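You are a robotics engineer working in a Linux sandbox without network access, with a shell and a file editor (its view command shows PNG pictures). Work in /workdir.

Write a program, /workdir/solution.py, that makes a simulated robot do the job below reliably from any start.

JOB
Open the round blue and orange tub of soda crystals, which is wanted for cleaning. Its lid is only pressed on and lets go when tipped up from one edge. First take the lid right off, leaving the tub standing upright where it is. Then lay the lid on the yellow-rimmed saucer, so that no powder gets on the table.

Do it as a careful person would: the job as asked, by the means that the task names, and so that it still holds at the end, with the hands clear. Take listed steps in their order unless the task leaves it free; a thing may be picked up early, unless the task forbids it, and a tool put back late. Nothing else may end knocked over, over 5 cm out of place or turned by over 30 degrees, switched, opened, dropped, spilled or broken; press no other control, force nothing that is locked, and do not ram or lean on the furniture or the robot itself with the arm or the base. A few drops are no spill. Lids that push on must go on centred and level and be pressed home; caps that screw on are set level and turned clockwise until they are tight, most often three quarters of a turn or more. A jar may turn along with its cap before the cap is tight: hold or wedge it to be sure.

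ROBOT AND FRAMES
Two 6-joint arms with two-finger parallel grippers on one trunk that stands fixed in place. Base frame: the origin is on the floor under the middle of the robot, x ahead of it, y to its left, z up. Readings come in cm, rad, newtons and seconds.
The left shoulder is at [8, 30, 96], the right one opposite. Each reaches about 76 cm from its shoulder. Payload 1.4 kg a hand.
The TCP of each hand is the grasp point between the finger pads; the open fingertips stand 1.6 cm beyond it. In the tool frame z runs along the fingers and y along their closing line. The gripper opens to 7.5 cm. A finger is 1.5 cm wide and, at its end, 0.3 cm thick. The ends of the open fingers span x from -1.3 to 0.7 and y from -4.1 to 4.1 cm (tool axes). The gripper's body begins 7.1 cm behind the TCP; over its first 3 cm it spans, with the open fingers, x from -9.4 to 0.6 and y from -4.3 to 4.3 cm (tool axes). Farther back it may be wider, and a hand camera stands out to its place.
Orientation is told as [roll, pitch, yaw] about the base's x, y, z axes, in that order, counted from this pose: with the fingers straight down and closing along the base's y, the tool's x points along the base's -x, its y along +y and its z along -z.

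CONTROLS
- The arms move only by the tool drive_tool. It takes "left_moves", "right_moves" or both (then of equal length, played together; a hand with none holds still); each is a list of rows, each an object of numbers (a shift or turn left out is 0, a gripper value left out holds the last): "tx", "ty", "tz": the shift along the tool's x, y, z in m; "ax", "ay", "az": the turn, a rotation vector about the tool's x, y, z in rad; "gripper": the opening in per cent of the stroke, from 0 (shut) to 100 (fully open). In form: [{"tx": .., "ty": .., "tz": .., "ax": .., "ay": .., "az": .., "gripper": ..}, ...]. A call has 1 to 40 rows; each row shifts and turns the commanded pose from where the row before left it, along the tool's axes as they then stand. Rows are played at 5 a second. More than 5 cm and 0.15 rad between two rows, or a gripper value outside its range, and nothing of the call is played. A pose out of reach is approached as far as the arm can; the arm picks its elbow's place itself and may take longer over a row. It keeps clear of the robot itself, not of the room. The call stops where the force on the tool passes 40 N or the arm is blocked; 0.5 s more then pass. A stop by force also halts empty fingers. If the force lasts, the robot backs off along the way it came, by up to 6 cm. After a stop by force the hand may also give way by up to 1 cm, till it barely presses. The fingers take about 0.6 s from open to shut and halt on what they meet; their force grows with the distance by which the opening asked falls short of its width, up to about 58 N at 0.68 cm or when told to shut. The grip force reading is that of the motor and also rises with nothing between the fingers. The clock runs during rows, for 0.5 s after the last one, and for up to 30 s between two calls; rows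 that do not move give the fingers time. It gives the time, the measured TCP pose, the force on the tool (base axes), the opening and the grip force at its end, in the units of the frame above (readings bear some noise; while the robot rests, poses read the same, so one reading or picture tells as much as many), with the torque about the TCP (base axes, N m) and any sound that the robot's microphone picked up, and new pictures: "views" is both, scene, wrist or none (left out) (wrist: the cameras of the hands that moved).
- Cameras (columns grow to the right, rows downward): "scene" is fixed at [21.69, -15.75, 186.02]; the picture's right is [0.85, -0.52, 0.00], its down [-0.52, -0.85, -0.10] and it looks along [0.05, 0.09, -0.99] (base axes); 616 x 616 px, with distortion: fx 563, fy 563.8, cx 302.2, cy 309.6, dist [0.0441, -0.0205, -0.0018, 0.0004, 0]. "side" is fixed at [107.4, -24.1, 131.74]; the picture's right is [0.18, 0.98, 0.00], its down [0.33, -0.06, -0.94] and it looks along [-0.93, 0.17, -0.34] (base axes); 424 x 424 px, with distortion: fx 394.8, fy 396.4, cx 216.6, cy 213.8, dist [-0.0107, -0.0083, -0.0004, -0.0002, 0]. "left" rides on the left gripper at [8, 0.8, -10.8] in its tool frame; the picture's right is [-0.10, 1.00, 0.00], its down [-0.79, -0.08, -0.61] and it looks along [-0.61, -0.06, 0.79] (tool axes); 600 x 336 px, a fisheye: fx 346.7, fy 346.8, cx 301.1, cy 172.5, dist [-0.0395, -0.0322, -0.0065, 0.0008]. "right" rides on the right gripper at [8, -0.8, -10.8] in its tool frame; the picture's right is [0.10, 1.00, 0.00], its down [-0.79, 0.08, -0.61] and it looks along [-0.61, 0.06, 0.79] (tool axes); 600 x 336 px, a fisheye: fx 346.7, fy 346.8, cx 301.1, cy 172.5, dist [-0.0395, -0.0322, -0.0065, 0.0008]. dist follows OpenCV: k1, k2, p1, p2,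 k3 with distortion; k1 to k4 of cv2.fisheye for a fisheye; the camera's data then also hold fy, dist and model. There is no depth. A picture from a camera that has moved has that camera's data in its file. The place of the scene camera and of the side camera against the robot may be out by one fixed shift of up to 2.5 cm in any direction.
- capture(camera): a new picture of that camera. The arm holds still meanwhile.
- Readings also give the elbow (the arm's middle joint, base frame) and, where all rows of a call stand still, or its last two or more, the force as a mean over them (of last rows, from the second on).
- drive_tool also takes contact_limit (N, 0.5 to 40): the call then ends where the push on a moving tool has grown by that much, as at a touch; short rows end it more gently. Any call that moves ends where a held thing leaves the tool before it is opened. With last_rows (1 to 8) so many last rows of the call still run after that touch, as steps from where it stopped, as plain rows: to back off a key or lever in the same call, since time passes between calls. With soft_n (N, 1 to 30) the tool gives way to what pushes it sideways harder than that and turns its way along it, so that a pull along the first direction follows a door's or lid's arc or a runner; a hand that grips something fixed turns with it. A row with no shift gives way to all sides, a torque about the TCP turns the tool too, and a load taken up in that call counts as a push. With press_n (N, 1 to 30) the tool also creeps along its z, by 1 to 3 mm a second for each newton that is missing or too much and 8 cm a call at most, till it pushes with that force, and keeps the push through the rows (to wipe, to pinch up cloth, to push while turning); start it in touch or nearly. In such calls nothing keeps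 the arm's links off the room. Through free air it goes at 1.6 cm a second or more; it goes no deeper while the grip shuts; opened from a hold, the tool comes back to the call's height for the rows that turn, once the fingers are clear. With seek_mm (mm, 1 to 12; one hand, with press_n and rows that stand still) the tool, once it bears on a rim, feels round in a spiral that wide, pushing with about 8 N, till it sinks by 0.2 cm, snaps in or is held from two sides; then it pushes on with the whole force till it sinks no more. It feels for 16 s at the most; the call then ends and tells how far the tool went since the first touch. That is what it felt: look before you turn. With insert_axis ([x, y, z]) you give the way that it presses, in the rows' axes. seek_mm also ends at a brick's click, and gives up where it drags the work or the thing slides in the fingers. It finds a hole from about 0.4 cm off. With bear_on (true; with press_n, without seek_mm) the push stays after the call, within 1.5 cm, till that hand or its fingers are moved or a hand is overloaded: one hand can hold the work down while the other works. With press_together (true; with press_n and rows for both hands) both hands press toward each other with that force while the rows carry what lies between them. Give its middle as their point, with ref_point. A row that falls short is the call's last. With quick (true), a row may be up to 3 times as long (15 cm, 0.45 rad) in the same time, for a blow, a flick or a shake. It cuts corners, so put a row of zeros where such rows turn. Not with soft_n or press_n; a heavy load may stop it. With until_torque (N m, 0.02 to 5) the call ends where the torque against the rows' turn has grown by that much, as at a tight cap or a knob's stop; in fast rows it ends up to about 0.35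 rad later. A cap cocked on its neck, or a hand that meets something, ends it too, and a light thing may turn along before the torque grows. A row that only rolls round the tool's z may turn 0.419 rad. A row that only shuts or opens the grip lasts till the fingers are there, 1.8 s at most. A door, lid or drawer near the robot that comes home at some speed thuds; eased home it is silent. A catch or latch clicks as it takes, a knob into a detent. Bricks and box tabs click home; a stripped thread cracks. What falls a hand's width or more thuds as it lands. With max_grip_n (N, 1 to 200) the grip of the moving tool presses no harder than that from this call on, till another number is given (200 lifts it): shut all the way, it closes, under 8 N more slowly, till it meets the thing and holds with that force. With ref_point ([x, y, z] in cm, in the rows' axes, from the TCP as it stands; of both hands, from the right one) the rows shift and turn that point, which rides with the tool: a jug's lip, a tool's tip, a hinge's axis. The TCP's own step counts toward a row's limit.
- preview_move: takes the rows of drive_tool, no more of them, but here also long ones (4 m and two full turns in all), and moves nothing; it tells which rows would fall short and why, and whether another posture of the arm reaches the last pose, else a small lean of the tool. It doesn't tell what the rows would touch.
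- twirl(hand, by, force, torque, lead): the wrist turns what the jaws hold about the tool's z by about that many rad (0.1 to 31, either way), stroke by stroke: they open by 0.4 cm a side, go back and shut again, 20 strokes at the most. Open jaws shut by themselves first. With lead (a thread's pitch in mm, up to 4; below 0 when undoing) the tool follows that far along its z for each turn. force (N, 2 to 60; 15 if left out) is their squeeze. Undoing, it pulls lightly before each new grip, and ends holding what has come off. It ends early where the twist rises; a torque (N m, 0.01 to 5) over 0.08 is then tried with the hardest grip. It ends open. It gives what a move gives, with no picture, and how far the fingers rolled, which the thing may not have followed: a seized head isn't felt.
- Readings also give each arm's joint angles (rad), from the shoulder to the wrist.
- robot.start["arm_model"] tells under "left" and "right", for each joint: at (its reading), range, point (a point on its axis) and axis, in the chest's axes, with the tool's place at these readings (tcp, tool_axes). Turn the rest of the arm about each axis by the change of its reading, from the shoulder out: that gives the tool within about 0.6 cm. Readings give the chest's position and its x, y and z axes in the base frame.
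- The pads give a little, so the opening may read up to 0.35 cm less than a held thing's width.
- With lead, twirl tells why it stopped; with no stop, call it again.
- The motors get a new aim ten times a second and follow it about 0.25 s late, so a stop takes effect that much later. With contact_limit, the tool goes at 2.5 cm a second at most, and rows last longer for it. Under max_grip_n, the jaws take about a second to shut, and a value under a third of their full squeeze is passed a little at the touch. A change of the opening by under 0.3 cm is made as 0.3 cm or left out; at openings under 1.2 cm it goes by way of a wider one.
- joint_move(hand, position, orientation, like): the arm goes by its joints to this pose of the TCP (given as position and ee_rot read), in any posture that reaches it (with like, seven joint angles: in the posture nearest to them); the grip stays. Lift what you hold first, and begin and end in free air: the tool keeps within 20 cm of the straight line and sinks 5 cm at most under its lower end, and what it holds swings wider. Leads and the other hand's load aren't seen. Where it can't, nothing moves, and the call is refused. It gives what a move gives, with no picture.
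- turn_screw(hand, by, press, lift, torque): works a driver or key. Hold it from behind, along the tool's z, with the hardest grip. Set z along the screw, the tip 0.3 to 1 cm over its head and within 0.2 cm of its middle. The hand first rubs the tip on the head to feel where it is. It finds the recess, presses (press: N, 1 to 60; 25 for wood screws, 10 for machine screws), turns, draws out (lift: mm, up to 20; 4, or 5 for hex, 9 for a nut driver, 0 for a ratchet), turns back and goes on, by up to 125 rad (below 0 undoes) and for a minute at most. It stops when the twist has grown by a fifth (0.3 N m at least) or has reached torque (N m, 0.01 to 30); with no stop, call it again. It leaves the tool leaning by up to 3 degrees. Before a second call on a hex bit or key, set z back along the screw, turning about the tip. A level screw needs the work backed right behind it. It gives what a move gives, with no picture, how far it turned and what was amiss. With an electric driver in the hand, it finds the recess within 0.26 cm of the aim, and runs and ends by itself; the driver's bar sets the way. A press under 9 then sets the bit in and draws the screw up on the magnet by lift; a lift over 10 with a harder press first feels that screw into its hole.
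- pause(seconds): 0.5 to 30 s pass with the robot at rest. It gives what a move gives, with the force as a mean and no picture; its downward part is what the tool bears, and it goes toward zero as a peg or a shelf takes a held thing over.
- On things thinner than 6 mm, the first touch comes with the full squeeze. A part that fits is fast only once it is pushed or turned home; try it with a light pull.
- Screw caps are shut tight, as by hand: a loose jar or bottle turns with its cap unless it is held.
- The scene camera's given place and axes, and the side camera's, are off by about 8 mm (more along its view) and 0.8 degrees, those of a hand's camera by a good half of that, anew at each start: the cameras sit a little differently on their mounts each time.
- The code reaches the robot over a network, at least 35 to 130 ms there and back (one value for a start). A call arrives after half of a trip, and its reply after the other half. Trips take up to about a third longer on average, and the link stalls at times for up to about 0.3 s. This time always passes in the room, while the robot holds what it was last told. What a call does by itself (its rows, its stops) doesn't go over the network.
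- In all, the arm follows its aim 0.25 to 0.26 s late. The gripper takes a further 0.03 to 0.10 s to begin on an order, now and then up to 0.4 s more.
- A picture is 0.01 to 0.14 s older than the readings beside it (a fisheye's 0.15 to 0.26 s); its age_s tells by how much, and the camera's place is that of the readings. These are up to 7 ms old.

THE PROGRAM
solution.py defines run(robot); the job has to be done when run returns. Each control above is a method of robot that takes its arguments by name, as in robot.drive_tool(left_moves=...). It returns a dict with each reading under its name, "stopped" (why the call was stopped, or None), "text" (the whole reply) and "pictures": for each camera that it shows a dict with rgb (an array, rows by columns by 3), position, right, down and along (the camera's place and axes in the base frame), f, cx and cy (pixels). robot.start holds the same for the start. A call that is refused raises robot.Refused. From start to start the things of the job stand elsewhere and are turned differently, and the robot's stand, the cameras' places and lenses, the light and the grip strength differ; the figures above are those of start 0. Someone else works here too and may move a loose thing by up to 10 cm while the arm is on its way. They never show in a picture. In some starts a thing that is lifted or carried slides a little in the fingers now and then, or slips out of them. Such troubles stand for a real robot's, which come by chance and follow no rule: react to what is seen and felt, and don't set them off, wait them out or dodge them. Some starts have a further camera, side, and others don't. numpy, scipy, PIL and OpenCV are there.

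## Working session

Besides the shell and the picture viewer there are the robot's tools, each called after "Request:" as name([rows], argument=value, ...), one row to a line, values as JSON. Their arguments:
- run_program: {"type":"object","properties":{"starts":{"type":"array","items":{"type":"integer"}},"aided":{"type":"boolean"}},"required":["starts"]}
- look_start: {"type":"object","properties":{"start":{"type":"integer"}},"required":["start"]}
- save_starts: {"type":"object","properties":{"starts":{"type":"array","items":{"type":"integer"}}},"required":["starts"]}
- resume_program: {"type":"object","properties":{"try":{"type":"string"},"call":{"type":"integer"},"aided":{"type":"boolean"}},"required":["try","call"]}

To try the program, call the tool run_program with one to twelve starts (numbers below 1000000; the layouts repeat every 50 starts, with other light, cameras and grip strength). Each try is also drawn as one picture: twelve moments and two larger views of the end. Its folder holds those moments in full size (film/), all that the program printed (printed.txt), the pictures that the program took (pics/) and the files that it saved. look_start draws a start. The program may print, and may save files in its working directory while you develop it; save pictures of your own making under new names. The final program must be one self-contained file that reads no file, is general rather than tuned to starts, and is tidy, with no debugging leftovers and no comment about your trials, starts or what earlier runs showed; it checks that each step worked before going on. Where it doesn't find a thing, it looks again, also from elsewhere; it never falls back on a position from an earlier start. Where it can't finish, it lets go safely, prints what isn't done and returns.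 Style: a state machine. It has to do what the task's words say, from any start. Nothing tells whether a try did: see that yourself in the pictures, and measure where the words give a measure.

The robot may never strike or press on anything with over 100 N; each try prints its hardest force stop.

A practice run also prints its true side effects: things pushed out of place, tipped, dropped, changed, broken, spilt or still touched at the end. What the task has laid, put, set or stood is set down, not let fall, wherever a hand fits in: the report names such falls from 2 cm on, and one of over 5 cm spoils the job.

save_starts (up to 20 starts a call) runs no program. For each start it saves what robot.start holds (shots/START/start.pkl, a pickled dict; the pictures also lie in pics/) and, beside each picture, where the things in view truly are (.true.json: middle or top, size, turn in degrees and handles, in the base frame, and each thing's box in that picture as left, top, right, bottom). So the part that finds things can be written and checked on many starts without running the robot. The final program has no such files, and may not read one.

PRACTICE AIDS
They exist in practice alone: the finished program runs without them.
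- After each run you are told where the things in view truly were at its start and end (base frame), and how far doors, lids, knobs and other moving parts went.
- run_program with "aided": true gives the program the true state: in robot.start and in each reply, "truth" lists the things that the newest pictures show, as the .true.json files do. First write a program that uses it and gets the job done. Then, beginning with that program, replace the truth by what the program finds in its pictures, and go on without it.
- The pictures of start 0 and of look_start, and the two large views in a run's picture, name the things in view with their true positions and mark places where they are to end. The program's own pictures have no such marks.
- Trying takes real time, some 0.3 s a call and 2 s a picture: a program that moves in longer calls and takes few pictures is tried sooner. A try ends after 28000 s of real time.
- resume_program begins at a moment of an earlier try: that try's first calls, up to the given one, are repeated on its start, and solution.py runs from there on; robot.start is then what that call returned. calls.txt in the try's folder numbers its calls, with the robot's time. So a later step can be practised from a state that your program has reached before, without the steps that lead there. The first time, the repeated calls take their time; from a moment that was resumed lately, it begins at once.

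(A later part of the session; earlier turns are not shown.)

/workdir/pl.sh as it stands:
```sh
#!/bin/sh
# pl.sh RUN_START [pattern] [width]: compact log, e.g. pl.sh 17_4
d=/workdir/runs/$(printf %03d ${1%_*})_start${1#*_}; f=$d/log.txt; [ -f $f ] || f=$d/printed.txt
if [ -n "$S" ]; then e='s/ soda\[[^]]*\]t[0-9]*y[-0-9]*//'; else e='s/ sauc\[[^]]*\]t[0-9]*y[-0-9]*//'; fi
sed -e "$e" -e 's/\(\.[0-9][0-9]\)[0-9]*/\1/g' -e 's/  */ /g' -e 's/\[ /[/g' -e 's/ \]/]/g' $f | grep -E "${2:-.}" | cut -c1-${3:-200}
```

```bash
cd /workdir && cat src/c_kin.py src/d_plan.py
```

```text
# ---------------------------------------------------------------- the arms

class Kinematics:
    """A swivel, three parallel pitch joints, and a wrist whose yaw and roll axes meet."""

    STRAIGHT = np.array([0, 0, np.pi / 2, 0, np.pi / 2, 0])

    def __init__(self, start, hand):
        model, chest = start["arm_model"][hand], np.array(start["chest axes"])
        self.at = np.array(model["at"])[JOINTS]
        self.low, self.high = np.array(model["range"])[JOINTS].T
        self.axis = unit(np.array(model["axis"])[JOINTS] @ chest)
        self.point = start["chest position"] + np.array(model["point"])[JOINTS] @ chest
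        self.tcp = start["chest position"] + np.array(model["tcp"]) @ chest
        self.tool = Rotation.from_matrix((np.array(model["tool_axes"]) @ chest).T).as_matrix()

        position, self.straight, points, axes = self.chain(self.STRAIGHT)
        wrist = points[4] + axes[4] * (axes[4] @ (points[5] - points[4]))
        self.wrist = self.straight.T @ (wrist - position)
        self.signs = np.sign(axes[range(6), [2, 1, 1, 1, 2, 0]])
        self.links = np.diff(np.vstack([points[:4], wrist]), axis=0) @ [1j, 0, 1]
        self.stretched = np.pi / 2 - np.angle(self.links[2] / self.links[1])

    def chain(self, q):
        """The tool's position and axes, and a point and the axis of each joint."""
        rotation, shift, points, axes = np.eye(3), np.zeros(3), [], []
        for point, axis, angle in zip(self.point, self.axis, q - self.at):
            points.append(rotation @ point + shift)
            axes.append(rotation @ axis)
            rotation = rotation @ turn(axis * angle)
            shift = points[-1] - rotation @ point
        return rotation @ self.tcp + shift, rotation @ self.tool, np.array(points), np.array(axes)

    def pose(self, q):
        return self.chain(q)[:2]

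    def solve(self, position, axes, least_bend=-np.inf):
        """The joint angles for a pose, whatever their limits; too far bends the elbow backward."""
        reach = position + axes @ self.wrist - self.point[0]
        swivel = azimuth_of(reach)
        pitch, yaw, roll = Rotation.from_matrix(
            turn(-swivel * UP) @ axes @ self.straight.T).as_euler("YZX")
        foot, upper, fore, hand = self.links
        goal = reach[2] + 1j * np.hypot(*reach[:2]) - foot - hand * np.exp(1j * pitch)
        cosine = (abs(goal) ** 2 - abs(upper) ** 2 - abs(fore) ** 2) / (2 * abs(upper * fore))
        bend = np.arccos(max(cosine, -1)) if cosine < 1 else -np.arccosh(cosine)
        elbow = max(bend, least_bend) - np.angle(fore / upper)
        shoulder = np.angle(goal / (upper + fore * np.exp(1j * elbow)))
        angles = [swivel, shoulder, elbow, pitch - shoulder - elbow, yaw, roll]
        return self.STRAIGHT + self.signs * angles

    def margin(self, q):
        """How far the joints are from their limits, a stretched elbow and a locked wrist."""
        bend = q[2] - self.stretched
        return min(*(q - self.low), *(self.high - q), bend * abs(bend) - 0.03, np.sin(q[4]) - 0.2)

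    def reaches(self, q, room):
        return np.all((self.low + room < q) & (q < self.high - room)) and q[2] > self.stretched

    def give(self, q, force, point=TIP):
        """By how much the soft joints must be aimed beyond q to push so at a point of the tool."""
        position, tool, points, axes = self.chain(q)
        return np.cross(axes, position + tool @ point - points) @ force / 100 / STIFFNESS

    def strain(self, q, aim, most_lag=10.5, most_force=27.0):
        """How hard the arm is held off its aim; well past 1 the robot takes it for blocked."""
        position, _, points, axes = self.chain(q)
        levers, lag = np.cross(axes, position - points), self.pose(aim)[0] - position
        force = 100 * np.linalg.solve(levers.T @ (levers / STIFFNESS[:, None]), lag)
        return max(np.linalg.norm(lag) / most_lag, np.sqrt(np.linalg.norm(force) / most_force))

    def balls(self, q):
        """Centres and radii of balls that stand for the hand and the forearm."""
        position, tool, points, _ = self.chain(q)
        forearm = np.linspace(points[3], points[2], 4)
        return np.vstack([position + HULL[:, :3] @ tool.T, forearm]), np.r_[HULL[:, 3], [3.3] * 4]

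    def lowest(self, q):
        centres, radii = self.balls(q)
        return (centres[:, 2] - radii).min()


class Arm:
    """One arm: its readings, its aim, and what its camera has told about its errors."""

    def __init__(self, robot, hand):
        self.robot, self.hand = robot, hand
        self.kin = Kinematics(robot.start, hand)
        self.read(robot.start)
        self.aim = self.q
        self.home = np.array([self.q[0], -0.12, 1.52, 1.35, np.pi / 2, 0.0])  # raised, drawn back
        self.holds_lid = False
        self.offset = np.zeros(3)  # a thing's place in the readings, against that in the layout
        self.lean = np.eye(3)  # turns true directions into those of the readings
        self.mount = np.zeros(3)  # the camera's true place against its given one, tool axes
        self.finger_views = []
        self.calibrate(Picture(robot.start["pictures"][hand]))

    def read(self, reply):
        self.position = np.array(reply[f"{self.hand}_position"])
        rotation = Rotation.from_euler("xyz", reply[f"{self.hand}_ee_rot"])
        self.axes = rotation.as_matrix() @ FINGERS_DOWN
        self.tip = self.position + self.axes @ TIP
        self.q = np.array(reply[f"{self.hand}_joint angles"])[JOINTS]
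        self.width = reply[f"{self.hand}_width"]

    def calibrate(self, picture):
        """Place the camera on its mount by where it sees the open fingers."""
        self.finger_views.append((picture, self.position, self.axes, self.width))
        self.mount = np.zeros(3)
        for step, count in ((0.08, 19), (0.025, 4)):
            line = np.arange(-count, count + 1) * step
            shifts = self.mount + lattice(line, line, line[1::2]) @ picture.axes @ self.axes
            self.mount = shifts[sum(finger_match(*v, shifts) for v in self.finger_views).argmax()]

    def picture(self):
        """A new picture of the hand's camera, with the hand and what it holds masked."""
        data = self.robot.capture(camera=self.hand)["pictures"][self.hand]
        if self.width > STROKE - 0.5 and len(self.finger_views) < 2:
            self.calibrate(Picture(data))
        picture = Picture(data)
        picture.position += self.axes @ self.mount
        finger = np.vstack([FINGER, [[0.8, 2.4, -7], [-9, 0, -7]]]) + [0, self.width / 2, 0]
        body = np.array([[x, y, z] for x in (1.5, -9) for y in (-6, 6) for z in (-6.6, -9)])
        parts = [finger, finger * [1, -1, 1], body] + [HELD_LID] * self.holds_lid
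        for part in parts:
            picture.hide(self.position + part @ self.axes.T)
        return picture

    def feels_lid(self):
        return 0.6 < self.width < 1.4

    def locate(self, picture, outline, guess, span):
        """Where a level thing is in the arm's readings, or None; also learns how these lean."""
        top, normal = self.apparent(guess), self.lean @ UP
        fit = search(picture, outline, top, normal, span)
        expected = np.linalg.norm(fit.top - top) < 1.2 and fit.normal @ normal > np.cos(0.06)
        if fit.found <= 30 or fit.share <= (0.45 if expected else 0.65):
            return None
        self.lean = turn(np.cross(UP, fit.normal))
        return self.actual(fit.top)

    def apparent(self, point):
        """Where the camera sees a point that the fingertips reach at these readings."""
        return self.tip + self.lean @ (point - self.tip)

    def actual(self, point):
        """The readings at which the fingertips reach a point that the camera sees here."""
        return self.tip + self.lean.T @ (point - self.tip)

    def solve(self, tip, axes, least_bend=-np.inf):
        """The joint readings at which the fingertips are at `tip` and the tool truly has `axes`."""
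        return self.kin.solve(tip - self.lean @ axes @ TIP, self.lean @ axes, least_bend)

    def angles(self, tip, axes):
        """The same for a pose that has to be in reach."""
        q = self.solve(tip, axes)
        if not self.kin.reaches(q, -0.05):
            raise Setback(f"the {self.hand} arm does not reach")
        return q

    def straight(self, tip, axes):
        """Aims that take the fingertips along a line, leading each joint by its friction."""
        here = self.lean.T @ self.axes
        swing = turn_vector(axes @ here.T)
        parts = np.linspace(0, 1, int(np.linalg.norm(tip - self.tip) / 2) + 2)
        poses = [(self.tip + f * (tip - self.tip), turn(f * swing) @ here) for f in parts]
        line = np.array([self.solve(*pose, LEAST_BEND) for pose in poses])
        steps, lead = np.diff(line, axis=0), self.aim - self.q
        ways = np.clip(steps / 0.002, -1, 1)
        leads = ways * np.clip(np.sign(steps) * lead, FRICTION_LAG, 2 * FRICTION_LAG)
        return list(line[1:] + self.q - line[0] + leads)

    def shifted(self, shift):
        """The aim for moving the hand a little while it keeps pushing as it does."""
        here, there = (self.kin.solve(self.position + s, self.axes, LEAST_BEND) for s in (0, shift))
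        return self.aim + there - here

    def overhead(self, goal, floor):
        """Aims that lead to `goal` with the whole hand above `floor` on the way."""
        path, start = [self.aim], self.kin.pose(self.aim)
        for rise in np.arange(1.5, floor - self.kin.lowest(self.aim) + 1.5, 1.5):
            q = self.kin.solve(start[0] + rise * UP, start[1])
            if not self.kin.reaches(q, 0.03):
                break
            path.append(q)
        for q in np.linspace(path[-1], goal, 14)[:-1]:
            while self.kin.lowest(q) < floor and q[1] > self.kin.low[1] + 0.1:
                q[1] -= 0.01
            path.append(q)
        return path + [goal]

    def course(self, path, pace):
        """A path cut fine, and how many rows it takes to get to each of its points."""
        path = np.clip([self.aim, *path], self.kin.low + 0.01, self.kin.high - 0.01)
        fine = np.vstack([self.aim, *(np.linspace(a, b, 4)[1:] for a, b in zip(path, path[1:]))])
        poses = [self.kin.pose(q) for q in fine]
        steps = [max(np.linalg.norm(b[0] - a[0]) / pace,
                     np.linalg.norm(turn_vector(b[1] @ a[1].T)) / 0.11, 1e-6)
                 for a, b in zip(poses, poses[1:])]
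        return fine, np.r_[0, np.cumsum(steps)]

    def rows(self, aims, width):
        """The rows of drive_tool that lead through these aims."""
        poses, rows = [self.kin.pose(q) for q in (self.aim, *aims)], []
        for (a, axes), (b, then) in zip(poses, poses[1:]):
            step = np.r_[axes.T @ (b - a) / 100, turn_vector(axes.T @ then)]
            rows.append(dict(zip(("tx", "ty", "tz", "ax", "ay", "az"), step.tolist())))
            if width is not None:
                rows[-1]["gripper"] = float(np.clip(100 * width / STROKE, 0, 100))
        return rows


class Arms:
    """Both arms, driven alone or together along paths of joint angles."""

    def __init__(self, robot):
        self.robot = robot
        self.both = [Arm(robot, hand) for hand in HANDS]

    def drive(self, paths, widths=None, pace=3.5, rest=1, **options):
        """Follow the paths at `pace` cm a row, then rest some rows; a stop is a setback."""
        courses = {arm: arm.course(path, pace) for arm, path in paths.items()}
        count = max(int(np.ceil(rows[-1])) for _, rows in courses.values())
        parts = np.r_[np.linspace(0, 1, max(count, 1) + 1)[1:], [1] * rest]
        for chunk in np.array_split(parts, (len(parts) + 39) // 40):
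            moves = {}
            for arm, (fine, rows) in courses.items():
                aims = np.column_stack([np.interp(chunk * rows[-1], rows, q) for q in fine.T])
                moves[f"{arm.hand}_moves"] = arm.rows(aims, (widths or {}).get(arm))
                arm.aim = aims[-1]
            reply = self.robot.drive_tool(**moves, **options)
            for arm in self.both:
                arm.read(reply)
                if reply["stopped"]:
                    arm.aim = arm.q
            if reply["stopped"]:
                raise Setback(reply["stopped"])
            if count > 1 and "out of reach" in reply["text"]:  # the later rows are left out
                for arm in paths:
                    arm.aim = arm.q
                    self.reset(arm)
                raise Setback("a move has fallen short")

    def reset(self, arm):
        """Set the robot's commanded pose to the arm's aim; a stop leaves the two apart."""
        position, axes = arm.kin.pose(arm.aim)
        orientation = Rotation.from_matrix(axes @ FINGERS_DOWN).as_euler("xyz")
        try:
            arm.read(self.robot.joint_move(hand=arm.hand, position=position.tolist(),
                                           orientation=orientation.tolist(),
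                                           like=np.insert(arm.aim, 2, 0).tolist()))
        except self.robot.Refused as refusal:
            print(f"The {arm.hand} arm's aim stays uncertain: {refusal}")

    def settle(self, poses, tolerance=0.25, **options):
        """Bring the fingertips to their poses, making up for sag and friction."""
        for _ in range(4):
            paths = {arm: arm.straight(tip, axes) for arm, (tip, axes) in poses.items()
                     if np.linalg.norm((arm.tip - tip) * [0.6, 0.6, 1]) > tolerance}
            if paths:
                self.drive(paths, **options)

    def glide(self, arm, tip, axes, pace):
        self.drive({arm: arm.straight(tip, axes)}, pace=pace)

    def grip(self, arm, width, **options):
        self.drive({arm: []}, {arm: width}, **options)


# ---------------------------------------------------------------- planning

# The squeeze asked for, the lag and the force that an arm's strain is measured against, the
# prying arm's upward push, and its jaws' stroke.
Attempt = namedtuple("Attempt", "squeeze lag force lift stroke")
ATTEMPTS = (Attempt(12.0, 8.9, 21.0, 3.0, 2.0),
            Attempt(16.5, 10.0, 36.0, 3.5, 2.3),
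            Attempt(21.0, 10.8, 60.0, 4.0, 2.6))
LIGHT_HOLD, EASING = Attempt(6.0, 10.0, 36.0, 0.0, 0.0), 2.5  # for a tub at the end of the reach
USUAL_SQUEEZE, AMPLE_SQUEEZE = 14.0, 18.0
PRY_DEPTH, PRY_WIDTH, PRY_LEAN = 2.25, 0.4, np.radians(7)
SWAYS = np.radians([0, 8, 16])
BRACE_DOWNWARD = 0.3
BRACES = ((36, 3.4, 0.0), (32, 3.2, 0.1), (28, 3.0, 0.4))  # dip in degrees, depth, drawback
BRACE_LOOKOUTS = ((48, 7.5, 11.7), (40, 6.5, 12.3), (32, 5.5, 12.8))  # dip in degrees, up, back
PINCH_DEPTH, PINCH_WIDTH, OVERHANG, GRIP = 0.4, 3.0, 2.8, 30
SCOOP_DIP, SCOOP_BITE = np.radians(10), 1.2
SCOOP_ROOM = 2.0  # a lid that is shifted so far bares enough of the tub's rim to rest a finger on
DRAW_RISE = 3.6  # enough for the far edge of a lid that sags in the pinch to clear the tub's rim
CARRY_RISE = 7.0
LAY_SHORT = 2.0  # how far before the saucer's middle the fingertips set the lid down
LAY_LEAD = 0.5  # how far beyond that middle the lid then is; it slides back when let go
LAY_DIP, LEAVE_DIP = np.radians([14, 38])
LEAVE_WIDTH = 3.5
LEAVE_PATH = ((1.8, -0.1), (2.4, 4.2))  # how far up and back the opened hand goes from the lid
STANDOFF = 2.6
CLUTTER_HEIGHT = 5.0  # small things may stand about unseen
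HOPELESS = 25.0  # the cost of a pinch that is not worth trying


@dataclass
class Layout:
    """The top of the tub's lid and the middle of the saucer's rim."""
    tub: np.ndarray
    saucer: np.ndarray
    seating: Seating

    def crowding(self, centres, radii):
        """How near these balls come to the table, the things and the trunk; inf if they touch."""
        heights = centres[:, 2] - (self.tub[2] - TUB_HEIGHT)
        rooms = [heights, np.maximum(centres[:, 0] - 15, centres[:, 2] - 103)]
        for middle, radius, height in ((self.tub, LID_RADIUS, TUB_HEIGHT),
                                       (self.saucer, SAUCER_RADIUS + 2, SAUCER_HEIGHT)):
            outside = np.linalg.norm(level(centres - middle), axis=1) - radius
            rooms.append(np.maximum(outside, heights - height))
        room = (np.array(rooms) - radii).min()
        beyond = level(centres - self.tub) @ (self.saucer - self.tub) < 0
        stoop = (CLUTTER_HEIGHT - heights + radii)[beyond].max(initial=0)
        return np.inf if room < 0.5 else 0.4 * max(3.0 - room, 0) ** 2 + stoop


def read_layout(picture, earlier):
    """The layout that a fixed camera shows, or None."""
    discs = find_discs(picture, SURVEY_HEIGHT)[:2]
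    if len(discs) < 2:
        return None
    lid, saucer = sorted(discs, key=lambda disc: -disc.band)
    tub = lid.placed(LID_RADIUS)
    if earlier:
        if abs(tub[2] - earlier.tub[2]) > TUB_HEIGHT / 2:
            return None
        tub = lid.at_height(earlier.tub[2])
    return Layout(tub, saucer.at_height(tub[2] - TUB_HEIGHT + SAUCER_HEIGHT), Seating())


@dataclass
class Approach:
    """How a hand meets the tub's wall."""
    arm: Arm
    ahead: np.ndarray  # the way it comes
    push: np.ndarray  # its force for each newton of squeeze
    axes: np.ndarray
    depth: float  # under the top of the lid
    width: float

    @property
    def distance(self):
        """How far before the tub's axis the fingertips touch."""
        aside = self.width / 2 * np.cross(UP, self.ahead) @ self.axes[:, 1]
        return np.sqrt(wall_radius(self.depth) ** 2 - aside ** 2)

    def pose(self, top, gap=0.0):
        corner = self.axes[:, 0] * TIP_HALF_WIDTH * np.clip(8 * self.ahead @ self.axes[:, 0], -1, 1)
        return top - (self.distance + gap) * self.ahead - self.depth * UP - corner, self.axes

    def slack(self, top):
        """How far the fingertips are below their height."""
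        return self.pose(top)[0][2] - self.arm.tip[2]

    def is_at(self, top):
        """Whether the fingertips are at the tub rather than on their way to it."""
        return abs(self.slack(top)) < 4 and flat_distance(self.arm.tip, self.pose(top)[0]) < 5

    def lookout(self, top, scale):
        """A pose above the things from which the hand's camera has the tub in view."""
        x, y, z = self.axes.T
        if abs(y[2]) > 0.5:
            views = [(9.5 * UP - 10.5 * unit(level(z)) + 2 * unit(level(x)), self.axes)]
        else:
            views = [(up * UP - back * self.ahead, level_grip(azimuth_of(z), np.radians(dip)))
                     for dip, up, back in BRACE_LOOKOUTS]
        easier = np.sign(np.cross(z, top - self.arm.kin.point[0])[2]) * UP
        swings = [turn(angle * easier) for angle in np.arange(0, 0.6, 0.08)]
        poses = [(top + size * swing @ place, swing @ axes)
                 for size in (scale, 1.0) for place, axes in views for swing in swings]
        return max(poses, key=lambda pose: min(self.arm.kin.margin(self.arm.solve(*pose)), 0.15))

    def give(self, q):
        """The joints' give for each newton of squeeze, whose level part aims at the tub's axis."""
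        kin, axis = self.arm.kin, TIP + self.distance * self.ahead @ self.axes
        return kin.give(q, level(self.push), axis) + kin.give(q, self.push[2] * UP)

    def hardship(self, layout):
        poses = [self.pose(layout.tub, gap) for gap in (0.0, STANDOFF + 0.5)]
        return hardship(self.arm, layout, poses, self.give)


def hardship(arm, layout, poses, give=None):
    """How badly the poses suit an arm, the first being that of its work."""
    kin, cost = arm.kin, 0.0
    for index, (tip, axes) in enumerate(poses):
        q = arm.solve(tip + arm.offset, axes)
        margin = kin.margin(q)
        if margin < -0.5:
            return np.inf
        if index == 0:
            centres, radii = kin.balls(q)
            centres = tip + (centres[1:] - centres[0]) @ arm.lean
            cost += layout.crowding(centres, radii[1:])
        if index == 0 and give:
            loaded = q + USUAL_SQUEEZE * give(q)
            margin = min(margin, kin.margin(loaded) + 0.1)
            most = USUAL_SQUEEZE / max(kin.strain(q, loaded), 0.1)
            cost += 0.03 * max(AMPLE_SQUEEZE - most, 0) ** 2
        cost += 20 * max(0.3 - margin, 0) ** 2 + 60 * max(0.03 - margin, 0)
    return cost


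def awkwardness(slant):
    """The drawback of meeting the wall aslant; past 30 degrees the pads lose their hold."""
    return slant ** 2 + 8 * max(abs(slant) - 0.53, 0)


def pry_ways(arm, azimuth):
    """Approaches, with their drawbacks, in which only the lower finger's pad meets the wall."""
    inward, aside = heading(azimuth), heading(azimuth + np.pi / 2)
    for slant in np.radians([0, 10, -10, 20, -20, 30, -30, 36, -36]):
        for sway in SWAYS[:3 if slant else 1]:
            y = unit(UP - inward * np.tan(PRY_LEAN) + aside * np.tan(sway) * np.sign(slant))
            z = heading(azimuth + slant)
            z = unit(z - UP * (z @ y) / y[2])
            drawback = awkwardness(slant) + (4 * sway) ** 2
            for side in (1, -1):
                axes = np.column_stack([np.cross(side * y, z), side * y, z])
                yield drawback, Approach(arm, inward, inward, axes, PRY_DEPTH, PRY_WIDTH)


def brace_ways(arm, azimuth):
    """Approaches, with their drawbacks, in which the wall lies between the wide open fingertips."""
    push = heading(azimuth) - BRACE_DOWNWARD * UP
    for slant in np.radians([0, 10, -10, 20, -20, 30, -30, 38, -38]):
        for dip, depth, drawback in BRACES:
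            ahead, axes = heading(azimuth + slant), level_grip(azimuth + slant, np.radians(dip))
            yield drawback + awkwardness(slant), Approach(arm, ahead, push, axes, depth, STROKE)


def pinch_ways(arm, side, lid):
    """Approaches, with their drawbacks, to where the lid stands out or else gapes."""
    for azimuth in np.radians(np.arange(-150, 151, 7.5)):
        ahead, axes = heading(azimuth), side_grip(azimuth, 0.04, side)
        depth, overhang = PINCH_DEPTH + lid.droop(ahead), lid.overhang(ahead)
        way = Approach(arm, ahead, np.zeros(3), axes, depth, PINCH_WIDTH)
        if lid.recedes(ahead):
            yield 3 + 10 * (lid.offset + overhang) / lid.offset, way
        elif overhang > -0.04:
            yield 4 * (lid.offset - overhang) / max(lid.offset, 0.2), way


def dislike(way, failed):
    """The drawback of an approach for being like those that have failed."""
    return sum(1.5 for other in failed if other.arm is way.arm and other.width == way.width
               and other.ahead @ way.ahead > 0.97)


def best_way(ways, layout, failed, bound):
    """The least cost and its approach; those with a drawback over `bound` are passed over."""
    best = np.inf, None
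    for cost, way in ways:
        cost += dislike(way, failed)
        if cost < min(best[0], bound):
            cost += way.hardship(layout)
            if cost < best[0]:
                best = cost, way
    return best


def plan_clamp(arms, layout, failed):
    """The prying and the bracing hand's approaches, from opposite sides of the tub."""
    best = np.inf, None
    for azimuth in np.radians(np.arange(-155, -24, 5)):
        sides = list(zip(arms, (azimuth, azimuth + np.pi)))
        for prying, bracing in (sides, sides[::-1]):
            cost, brace = best_way(brace_ways(*bracing), layout, failed, best[0])
            if cost < best[0]:
                extra, pry = best_way(pry_ways(*prying), layout, failed, best[0] - cost)
                if cost + extra < best[0]:
                    best = cost + extra, (pry, brace)
    if best[1] is None:
        raise Setback("the hands cannot get at the tub from two sides")
    return best[1]


@dataclass
class Laying:
    """How a hand that holds the lid by its rim comes at the saucer."""
    azimuth: float
    side: float

    def pose(self, saucer, rise, dip=0.0, back=0.0):
        """The pose with the lid over the saucer's middle and the fingertips `rise` over its rim."""
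        tip = saucer - (LAY_SHORT + back) * heading(self.azimuth) + rise * UP
        return tip, side_grip(self.azimuth, dip, self.side)


def plan_lay(arm, layout, side):
    """The least cost of laying the lid with this hand, and the way to do it."""
    best, saucer = (np.inf, None), layout.saucer
    for azimuth in np.radians(np.arange(-120, 121, 10)):
        lay = Laying(azimuth, side)
        coming = [lay.pose(saucer, 3.0, LAY_DIP), lay.pose(saucer, 6.0), lay.pose(saucer, 16.0)]
        leaving = [lay.pose(saucer, rise, LEAVE_DIP, back) for rise, back in LEAVE_PATH[::-1]]
        cost = hardship(arm, layout, coming) + hardship(arm, layout, leaving)
        facing = heading(azimuth) @ unit(saucer - layout.tub)
        cost += max(facing, 0) * max(34 - flat_distance(saucer, layout.tub), 0) / 8
        if cost < best[0]:
            best = cost, lay
    return best


def plan_pinch(arms, layout, failed):
    """The approach of the hand that is to take the lid by its rim and carry it."""
    best = np.inf, None
    for arm in arms:
        for side in (1, -1):
            laying, _ = plan_lay(arm, layout, side)
            if laying < best[0]:
                ways = pinch_ways(arm, side, layout.seating)
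                cost, pinch = best_way(ways, layout, failed, best[0] - laying)
                if cost < HOPELESS and laying + cost < best[0]:
                    best = laying + cost, (pinch,)
    if best[1] is None:
        raise Setback("no hand can take the lid to the saucer")
    return best[1]
```

```bash
cd /workdir && for s in 2110 2165; do echo "=== $s"; ./pl.sh 63_$s . 190 | sed -n '/^recover/,/^carry/p' | grep -vE 'fit|discs|locate|marks' | tail -32; done
```

```text
=== 2110
 #64 t102 | l [54.04 -6.31 110.86] e[0.08 0.1 0.63] w4.49 F[1 1 -1] m0.53 soda[61.6,-14.7,94.0]t0y-18 lid[61.8,-15.9,99.7]t7y-21
 #65 cap left soda[61.6,-14.7,94.0]t0y-18 lid[61.8,-15.9,99.7]t7y-21
 #66 t105 | l [58.31 -9.12 99.26] e[-0.07 0.21 0.4] w2.99 F[-5 2 1] m0.54 soda[61.6,-14.7,94.0]t0y-18 lid[61.8,-15.9,99.7]t7y-21
pinch
scoop
 #67 cap left soda[61.6,-14.7,94.0]t0y-18 lid[61.8,-15.9,99.7]t7y-21
 #68 t106 | l [58.79 -9.83 100.78] e[0.06 0.05 -1.25] w2.99 F[0 2 -2] m0.64 soda[61.6,-14.7,94.0]t0y-18 lid[61.8,-15.9,99.7]t7y-21
 #69 cap left soda[61.6,-14.7,94.0]t0y-18 lid[61.8,-15.9,99.7]t7y-21
 #70 t108 | l [58.93 -9.74 101.4] e[-0.2 -0.14 1.09] w2.99 F[-3 1 3] m0.63 soda[61.6,-14.7,94.0]t0y-18 lid[61.8,-15.9,99.7]t7y-21
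 #71 t109 | l [59.57 -10.45 100.59] e[0.02 0.43 0.41] w2.99 F[-6 4 0] m0.63 soda[61.8,-15.0,94.0]t0y-19 lid[61.9,-16.1,99.7]t7y-22
 #72 t110 | l [59.57 -10.45 100.7] e[0.38 0.47 -1.09] w2.99 F[3 1 0] m0.63 soda[61.8,-15.0,94.0]t0y-19 lid[62.0,-16.1,99.7]t7y-22
 #73 t111 | l [59.31 -10.89 101.33] e[0.13 0.09 -1.18] w2.99 F[10 -4 0] m0.63 soda[61.8,-15.0,94.0]t0y-19 lid[62.0,-16.1,99.7]t7y-22
 #74 t112 | l [59.48 -10.64 101.11] e[-0.15 -0.17 0.02] w2.99 F[-4 1 -1] m0.63 soda[61.8,-15.0,94.0]t0y-19 lid[62.0,-16.1,99.7]t7y-22
 #75 t114 | l [60.05 -11.72 101.33] e[-0.07 0.18 0.7] w2.99 F[-4 3 0] m0.64 soda[61.8,-15.0,94.0]t0y-19 lid[62.3,-16.7,99.6]t7y-22
 #76 t116 | l [60.15 -11.45 100.6] e[0.04 -0.18 1.69] w2.99 F[0 0 2] m0.64 soda[61.8,-15.0,94.0]t0y-19 lid[62.3,-16.8,99.6]t7y-22
 #77 t117 | l [61.12 -12.97 100.65] e[0.1 0.33 1.67] w2.99 F[-9 6 1] m0.61 soda[61.9,-15.1,94.0]t0y-18 lid[62.4,-17.0,99.6]t7y-22
 #78 t120 | l [61.04 -13.13 100.02] e[0.02 0.17 1.07] w0.88 F[-2 2 1] m0.60 soda[61.9,-15.1,94.0]t0y-18 lid[62.4,-17.1,99.8]t10y-20
draw
 #79 t121 | l [60.95 -13.12 101.81] e[-0.07 -0.08 0.93] w0.88 F[0 -1 1] m0.52 soda[61.9,-15.1,94.0]t0y-18 lid[62.1,-17.4,102.4]t1y-21
 #80 t124 | l [58.92 -8.76 101.53] e[-0.04 -0.22 -1.11] w0.88 F[6 -3 0] m0.52 soda[61.9,-15.1,94.0]t0y-18 lid[60.0,-13.1,102.0]t1y-21
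 #81 t126 | l [58.99 -8.85 99.22] e[-0. -0.14 1.17] w0.88 F[-1 0 2] m0.52 soda[61.9,-15.1,94.0]t0y-18 lid[60.0,-13.1,99.9]t1y-21
 #82 t127 | l [58.96 -8.73 99.16] e[-0.06 -0.18 1.47] w0.88 F[0 -1 2] m0.51 soda[61.9,-15.1,94.0]t0y-18 lid[60.0,-13.0,99.8]t1y-21
 #83 t129 | l [58.97 -8.73 99.1] e[-0.05 -0.18 1.42] w2.99 F[-1 0 2] m0.52 soda[61.9,-15.1,94.0]t0y-18 lid[59.9,-13.0,99.5]t8y-21
regrip
 #84 t130 | l [58.92 -8.88 97.82] e[-0.02 -0.11 0.84] w2.99 F[-1 0 2] m0.52 soda[61.9,-15.1,94.0]t0y-18 lid[59.9,-13.0,99.5]t8y-21
 #85 t131 | l [59.02 -8.59 97.63] e[-0.06 -0.2 -1.06] w2.99 F[1 0 -2] m0.53 soda[61.9,-15.1,94.0]t0y-18 lid[59.9,-13.0,99.5]t8y-21
 #86 t132 | l [58.77 -8.86 98.11] e[-0.02 0.06 -1.36] w2.99 F[1 0 -3] m0.53 soda[61.9,-15.1,94.0]t0y-18 lid[59.9,-13.0,99.5]t8y-21
 #87 t134 | l [59.75 -10.19 98.45] e[-0.08 0.17 0.52] w2.99 F[-4 3 0] m0.52 soda[61.9,-15.1,94.0]t0y-18 lid[60.0,-13.2,99.6]t8y-21
 #88 t136 | l [59.87 -10.27 99.27] e[0.05 0.09 1.31] w0.82 F[-2 1 1] m0.50 soda[61.9,-15.2,94.0]t0y-18 lid[60.1,-13.3,99.9]t2y-22
lift
 #89 t139 | l [59.85 -10.18 104.83] e[0.05 -0.08 -1.42] w0.82 F[2 -1 -3] m0.53 soda[61.9,-15.2,94.0]t0y-18 lid[60.1,-13.3,105.0]t4y-22
carry
=== 2165
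 #67 t109 | r [48.13 -16.4 99.12] e[-0.23 -0.29 -0.2] w2.95 F[-4 -2 2] m0.28 soda[52.4,-14.0,94.0]t0y-45 lid[54.2,-12.1,99.6]t8y-45
pinch
scoop
 #68 cap right soda[52.4,-14.0,94.0]t0y-45 lid[54.2,-12.1,99.6]t8y-45
 #69 t110 | r [48.5 -15.89 101.51] e[-0.04 -0.13 -0.64] w2.95 F[0 0 -3] m0.47 soda[52.5,-13.9,94.0]t0y-45 lid[54.5,-12.0,99.6]t8y-45
 #70 cap right soda[52.5,-13.9,94.0]t0y-45 lid[54.5,-12.0,99.6]t8y-45
 #71 t111 | r [48.96 -15.15 101.09] e[-0.24 -0.13 -0.15] w2.95 F[-2 -1 1] m0.48 soda[52.5,-13.9,94.0]t0y-45 lid[54.5,-12.0,99.6]t8y-45
 #72 cap right soda[52.5,-13.9,94.0]t0y-45 lid[54.5,-12.0,99.6]t8y-45
 #73 t112 | r [49.63 -14.66 100.86] e[-0.33 -0.13 -0.4] w2.95 F[-3 -3 1] m0.48 soda[52.5,-13.9,94.0]t0y-45 lid[54.5,-12.0,99.6]t8y-45
 #74 t114 | r [49.93 -14.68 101.73] e[-0.06 0.01 -0.71] w2.95 F[0 1 -2] m0.48 soda[52.5,-13.9,94.0]t0y-45 lid[54.5,-12.0,99.6]t8y-45
 #75 t115 | r [49.7 -14.55 101.27] e[0.23 0.09 0.33] w2.95 F[2 2 0] m0.47 soda[52.5,-13.9,94.0]t0y-45 lid[54.5,-12.0,99.6]t8y-45
 #76 t116 | r [50.01 -14.51 100.56] e[-0.25 -0.14 -0.1] w2.95 F[-2 -1 0] m0.48 soda[52.5,-13.9,94.0]t0y-45 lid[54.5,-12.0,99.6]t8y-45
 #77 t117 | r [50.01 -14.54 101.22] e[0.1 0.08 -0.38] w2.95 F[3 1 -2] m0.48 soda[52.5,-13.9,94.0]t0y-45 lid[54.5,-12.0,99.7]t11y-45
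 #78 t119 | r [49.83 -14.63 100.54] e[0.08 0.09 1.24] w2.95 F[0 0 4] m0.48 soda[52.5,-13.9,94.0]t0y-45 lid[54.4,-12.0,99.6]t8y-45
 #79 t121 | r [51.9 -13.64 100.78] e[0.04 -0.23 1.73] w2.93 F[-5 -4 3] m0.48 soda[53.2,-13.7,94.0]t0y-45 lid[55.3,-11.7,99.6]t10y-45
 #80 t123 | r [51.9 -13.58 99.84] e[0.05 -0.17 0.83] w0.86 F[-1 0 2] m0.48 soda[53.2,-13.6,94.0]t0y-45 lid[55.4,-11.6,99.6]t10y-45
draw
 #81 t124 | r [51.79 -13.59 101.47] e[-0.05 0.08 0.22] w0.86 F[0 0 2] m0.43 soda[53.2,-13.6,94.0]t0y-45 lid[55.1,-11.3,102.0]t1y-44
 #82 t127 | r [46.96 -17.18 102.39] e[0.09 0.1 0.02] w0.86 F[3 2 -3] m0.31 soda[53.2,-13.6,94.0]t0y-45 lid[50.3,-14.9,103.0]t1y-45
 #83 t130 | r [46.99 -17.05 99.11] e[0.08 0.06 0.73] w0.86 F[0 0 1] m0.16 soda[53.2,-13.6,94.0]t0y-45 lid[50.3,-14.7,99.8]t1y-44
 #84 t131 | r [47.15 -17.31 99.2] e[-0.08 0.04 0.04] w0.86 F[-2 1 -5] m0.19 soda[53.2,-13.6,94.0]t0y-45 lid[50.5,-15.0,99.8]t0y-45
 #85 t132 | r [47.13 -17.14 99.14] e[0.21 -0.09 1.] w0.86 F[1 0 1] m0.17 soda[53.2,-13.6,94.0]t0y-45 lid[50.5,-15.0,99.8]t1y-45
 #86 t133 | r [47.08 -17.14 99.15] e[0.24 -0.04 1.05] w0.86 F[2 1 -2] m0.18 soda[53.2,-13.6,94.0]t0y-45 lid[50.5,-15.0,99.8]t0y-45
 #87 t134 | r [47.01 -17.09 98.63] e[0.18 0. 0.56] w2.97 F[2 0 0] m0.20 soda[53.2,-13.6,94.0]t0y-45 lid[50.4,-15.0,99.5]t8y-45
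regrip
 #88 t135 | r [46.98 -17.21 97.81] e[0.07 0.09 0.26] w2.97 F[1 1 2] m0.16 soda[53.2,-13.6,94.0]t0y-45 lid[50.4,-15.0,99.5]t8y-45
 #89 t136 | r [47.04 -17.17 97.84] e[-0.22 -0.02 -0.26] w2.97 F[-3 0 2] m0.14 soda[53.2,-13.6,94.0]t0y-45 lid[50.4,-15.0,99.5]t8y-45
 #90 t138 | r [48.45 -16.42 98.02] e[-0.09 -0.19 0.19] w2.97 F[-4 -3 3] m0.15 soda[53.2,-13.6,94.0]t0y-45 lid[50.4,-15.0,99.5]t8y-45
 #91 t140 | r [48.61 -16.24 99.18] e[0.07 0. 1.3] w0.77 F[-2 0 0] m0.13 soda[53.3,-13.6,94.0]t0y-45 lid[50.7,-14.9,99.8]t1y-44
lift
 #92 t143 | r [48.36 -16.45 104.97] e[-0.09 -0.06 -0.7] w0.77 F[1 1 -3] m0.43 soda[53.3,-13.6,94.0]t0y-45 lid[50.3,-14.9,105.2]t4y-44
carry
```

Request:
run_program(starts=[2202,2253,2306,2396,2221,2271,2346,2354,2233,2289], aided=true)

```text
start 2202: the program ran to its end; ended at 262 s after 141 calls; force stops 0; side effects: none; picture: runs/064_start2202/film.png
truly, at the start (base frame, cm): soda crystals tub middle [67.5, -23.2, 94.0], turned -27.0 degrees; lid middle [67.5, -23.2, 99.2], turned -27.0 degrees; saucer middle [58.6, -0.1, 89.5], turned 140.0 degrees; round stool seat middle [14.0, -61.0, 64.3], turned to -0.0 degrees (shut -1350.0, open 4050.0)
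truly, at the end (base frame, cm): soda crystals tub middle [66.9, -22.5, 94.0], turned -27.0 degrees; lid middle [66.9, -22.5, 99.2], turned -27.0 degrees; saucer middle [58.6, -0.1, 89.5], turned 140.0 degrees
truly, parts that move: round stool seat turns from -1350 (shut) to 4050 (open) degrees: -0 at the start, -0 to -0 on the way, -0 at the end
! sight_tub: the tub and its lid are not where they were
! sight_tub: the tub and its lid are not where they were
! sight_tub: the tub and its lid are not where they were
! sight_tub: the tub and its lid are not where they were
! sight_tub: the tub and its lid are not where they were
! sight_tub: the tub and its lid are not where they were
! pry: stopped in row 1 (left hand): the arm was blocked (hand on s
! free: the lid does not come off
Not done: take the lid off the tub and lay it on the saucer (the lid does not come off).
! D0.0 E lid off 23.9 z99.2 t0 n141

start 2253: the program ran to its end; ended at 237 s after 165 calls; force stops 0; side effects: none; picture: runs/064_start2253/film.png
truly, at the start (base frame, cm): soda crystals tub middle [68.9, -20.8, 94.0], turned -126.0 degrees; lid middle [68.9, -20.8, 99.2], turned -126.0 degrees; saucer middle [64.4, -1.7, 89.5], turned -156.0 degrees; round stool seat middle [14.0, -61.0, 64.3], turned to -0.0 degrees (shut -1350.0, open 4050.0)
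truly, at the end (base frame, cm): soda crystals tub middle [72.6, -20.1, 94.0], turned -130.0 degrees; lid middle [63.0, -1.8, 90.7], turned -113.0 degrees; saucer middle [64.1, -1.7, 89.5], turned -155.0 degrees
truly, parts that move: round stool seat turns from -1350 (shut) to 4050 (open) degrees: -0 at the start, -0 to -0 on the way, -0 at the end
! draw: injected slip
! D0.5 E Q10- Q10+ lid off 1.1 z90.7 t5 n165

start 2306: the program ran to its end; ended at 271 s after 142 calls; force stops 0; side effects: tub with lid/cap was dropped, not set down; picture: runs/064_start2306/film.png
truly, at the start (base frame, cm): soda crystals tub middle [67.5, 12.7, 94.0], turned 80.0 degrees; lid middle [67.5, 12.7, 99.2], turned 80.0 degrees; saucer middle [67.7, -16.4, 89.5], turned 178.0 degrees; patterned cushion middle [45.0, 51.8, 81.5]; backed stool seat middle [51.6, 45.3, 68.7], turned to -0.0 degrees (shut -1350.0, open 4050.0)
truly, at the end (base frame, cm): soda crystals tub middle [66.6, 12.5, 94.0], turned 78.0 degrees; lid middle [75.2, 12.6, 94.0], turned 91.0 degrees; saucer middle [67.7, -16.4, 89.5], turned 178.0 degrees; patterned cushion middle [45.0, 51.8, 81.5]
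truly, parts that move: backed stool seat turns from -1350 (shut) to 4050 (open) degrees: -0 at the start, -0 to -0 on the way, -0 at the end
! draw: injected slip
! sight_lid: the tub and its lid are not where they were
! sight_lid: the tub and its lid are not where they were
! sight_lid: the tub and its lid are not where they were
! sight_lid: the tub and its lid are not where they were
! sight_lid: the tub and its lid are not where they were
! sight_lid: the tub and its lid are not where they were
! sight_lid: the tub and its lid are not where they were
Not done: take the lid off the tub and lay it on the saucer (the tub and its lid are not where they were).
! D1.2 E Q12+ lid off 30.0 z94.0 t62 n142

start 2396: the program ran to its end; ended at 214 s after 140 calls; force stops 0; side effects: none; picture: runs/064_start2396/film.png
truly, at the start (base frame, cm): soda crystals tub middle [63.2, -12.0, 94.0], turned 133.0 degrees; lid middle [63.2, -12.0, 99.2], turned 133.0 degrees; saucer middle [40.6, 16.3, 89.5], turned -59.0 degrees; monitor power button middle [40.8, -81.6, 103.6], slid to -0.0 (shut 0.0, open 0.2); round stool seat middle [9.0, -56.0, 64.3], turned to -0.0 degrees (shut -1350.0, open 4050.0)
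truly, at the end (base frame, cm): soda crystals tub middle [65.1, -12.2, 94.0], turned 126.0 degrees; lid middle [40.6, 17.5, 90.8], turned -115.0 degrees; saucer middle [40.6, 16.2, 89.5], turned -59.0 degrees; monitor power button middle [40.8, -81.6, 103.6], slid to -0.0 (shut 0.0, open 0.2); ramekin middle [65.0, -32.8, 90.9], turned -90.0 degrees
truly, parts that move: monitor power button slides from 0 (shut) to 2 (open) mm: -0 at the start, -0 to -0 on the way, -0 at the end; round stool seat turns from -1350 (shut) to 4050 (open) degrees: -0 at the start, -0 to -0 on the way, -0 at the end
! pry: stopped in row 1 (left hand): the arm was blocked (hand on s
! draw: injected slip
! scoop: the tub and its lid are not where they were
! scoop: the tub and its lid are not where they were
! D2.5 lid off 1.3 z90.8 t6 n140

start 2221: the program ran to its end; ended at 204 s after 131 calls; force stops 0; side effects: none; picture: runs/064_start2221/film.png
truly, at the start (base frame, cm): soda crystals tub middle [72.1, -10.9, 94.0], turned -17.0 degrees; lid middle [72.1, -10.9, 99.2], turned -17.0 degrees; saucer middle [54.4, -0.5, 89.5], turned -26.0 degrees; ramekin middle [80.0, -40.4, 90.9], turned -90.0 degrees; round stool seat middle [24.0, -61.0, 64.3], turned to -0.0 degrees (shut -1350.0, open 4050.0)
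truly, at the end (base frame, cm): soda crystals tub middle [71.8, -10.6, 94.0], turned -21.0 degrees; lid middle [53.2, -0.7, 90.7], turned -5.0 degrees; saucer middle [54.5, -0.6, 89.5], turned -29.0 degrees
truly, parts that move: round stool seat turns from -1350 (shut) to 4050 (open) degrees: -0 at the start, -0 to -0 on the way, -0 at the end
! draw: injected slip
! D0.0 E Q10+ lid off 1.3 z90.7 t7 n131

start 2271: the program ran to its end; ended at 201 s after 126 calls; force stops 0; side effects: none; picture: runs/064_start2271/film.png
truly, at the start (base frame, cm): soda crystals tub middle [72.1, -10.9, 94.0], turned -17.0 degrees; lid middle [72.1, -10.9, 99.2], turned -17.0 degrees; saucer middle [54.4, -0.5, 89.5], turned -26.0 degrees; ramekin middle [80.0, -40.4, 90.9], turned -90.0 degrees; round stool seat middle [24.0, -61.0, 64.3], turned to -0.0 degrees (shut -1350.0, open 4050.0)
truly, at the end (base frame, cm): soda crystals tub middle [72.0, -10.4, 94.0], turned -22.0 degrees; lid middle [53.0, -0.7, 90.8], turned -27.0 degrees; saucer middle [54.3, -0.5, 89.5], turned -30.0 degrees
truly, parts that move: round stool seat turns from -1350 (shut) to 4050 (open) degrees: -0 at the start, -0 to -0 on the way, -0 at the end
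! draw: injected slip
! D0.5 E Q11+ lid off 1.3 z90.8 t8 n126

start 2346: the program ran to its end; ended at 170 s after 107 calls; force stops 0; side effects: none; picture: runs/064_start2346/film.png
truly, at the start (base frame, cm): soda crystals tub middle [63.2, -12.0, 94.0], turned 133.0 degrees; lid middle [63.2, -12.0, 99.2], turned 133.0 degrees; saucer middle [40.6, 16.3, 89.5], turned -59.0 degrees; monitor power button middle [40.8, -81.6, 103.6], slid to -0.0 (shut 0.0, open 0.2); round stool seat middle [9.0, -56.0, 64.3], turned to -0.0 degrees (shut -1350.0, open 4050.0)
truly, at the end (base frame, cm): soda crystals tub middle [64.2, -12.1, 94.0], turned 129.0 degrees; lid middle [40.7, 15.1, 90.7], turned -146.0 degrees; saucer middle [40.6, 16.4, 89.5], turned -59.0 degrees; monitor power button middle [40.8, -81.6, 103.6], slid to -0.0 (shut 0.0, open 0.2); ramekin middle [65.0, -32.8, 90.9], turned -90.0 degrees
truly, parts that move: monitor power button slides from 0 (shut) to 2 (open) mm: -0 at the start, -0 to -0 on the way, -0 at the end; round stool seat turns from -1350 (shut) to 4050 (open) degrees: -0 at the start, -0 to -0 on the way, -0 at the end
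! draw: injected slip
! D1.2 Q12+ lid off 1.3 z90.7 t6 n107

start 2354: the program ran to its end; ended at 221 s after 145 calls; force stops 0; side effects: none; picture: runs/064_start2354/film.png
truly, at the start (base frame, cm): soda crystals tub middle [36.4, -20.1, 94.0], turned 156.0 degrees; lid middle [36.4, -20.1, 99.2], turned 156.0 degrees; saucer middle [44.0, -3.9, 89.5], turned -93.0 degrees; ramekin middle [53.8, -42.0, 90.9], turned -90.0 degrees; monitor power button middle [40.8, -81.6, 103.6], slid to -0.0 (shut 0.0, open 0.2); round stool seat middle [9.0, -56.0, 64.3], turned to -0.0 degrees (shut -1350.0, open 4050.0)
truly, at the end (base frame, cm): soda crystals tub middle [36.4, -22.0, 94.0], turned 153.0 degrees; lid middle [43.7, -2.7, 90.7], turned 159.0 degrees; saucer middle [43.9, -4.0, 89.5], turned -100.0 degrees; ramekin middle [53.8, -42.0, 90.9], turned -90.0 degrees
truly, parts that move: monitor power button slides from 0 (shut) to 2 (open) mm: -0 at the start, -0 to -0 on the way, -0 at the end; round stool seat turns from -1350 (shut) to 4050 (open) degrees: -0 at the start, -0 to -0 on the way, -0 at the end
! draw: injected slip
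! scoop: the tub and its lid are not where they were
! scoop: the tub and its lid are not where they were
! D2.5 Q12+ lid off 1.3 z90.7 t5 n145

start 2233: the program ran to its end; ended at 219 s after 124 calls; force stops 0; side effects: none; picture: runs/064_start2233/film.png
truly, at the start (base frame, cm): soda crystals tub middle [40.3, -11.7, 94.0], turned 162.0 degrees; lid middle [40.3, -11.7, 99.2], turned 162.0 degrees; saucer middle [38.7, 10.9, 89.5], turned 66.0 degrees; ramekin middle [52.1, -42.0, 90.9], turned -90.0 degrees; monitor power button middle [40.8, -81.6, 103.6], slid to -0.0 (shut 0.0, open 0.2); round stool seat middle [9.0, -56.0, 64.3], turned to -0.0 degrees (shut -1350.0, open 4050.0)
truly, at the end (base frame, cm): soda crystals tub middle [42.9, -10.0, 94.0], turned 160.0 degrees; lid middle [38.1, 11.6, 90.7], turned -176.0 degrees; saucer middle [38.8, 10.8, 89.5], turned 61.0 degrees; ramekin middle [52.1, -42.0, 90.9], turned -90.0 degrees; monitor power button middle [40.8, -81.6, 103.6], slid to -0.0 (shut 0.0, open 0.2)
truly, parts that move: monitor power button slides from 0 (shut) to 2 (open) mm: -0 at the start, -0 to -0 on the way, -0 at the end; round stool seat turns from -1350 (shut) to 4050 (open) degrees: -0 at the start, -0 to -0 on the way, -0 at the end
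! draw: injected slip
! scoop: the fingers missed the lid's rim
! D0.0 Q12+ lid off 1.1 z90.7 t5 n124

start 2289: the program ran to its end; ended at 185 s after 115 calls; force stops 0; side effects: tub with lid was pushed out of place; picture: runs/064_start2289/film.png
truly, at the start (base frame, cm): soda crystals tub middle [66.6, -5.6, 94.0], turned -22.0 degrees; lid middle [66.6, -5.6, 99.2], turned -22.0 degrees; saucer middle [42.1, 8.5, 89.5], turned 72.0 degrees; ramekin middle [70.0, -36.7, 90.9], turned -90.0 degrees; round stool seat middle [14.0, -61.0, 64.3], turned to -0.0 degrees (shut -1350.0, open 4050.0)
truly, at the end (base frame, cm): soda crystals tub middle [72.1, -4.9, 94.0], turned -32.0 degrees; lid middle [41.5, 7.3, 90.8], turned 38.0 degrees; saucer middle [42.0, 8.8, 89.5], turned 73.0 degrees; ramekin middle [70.0, -36.7, 90.9], turned -90.0 degrees
truly, parts that move: round stool seat turns from -1350 (shut) to 4050 (open) degrees: -0 at the start, -0 to -0 on the way, -0 at the end
! draw: injected slip
! D0.5 Q12+ lid off 1.6 z90.8 t9 n115
```

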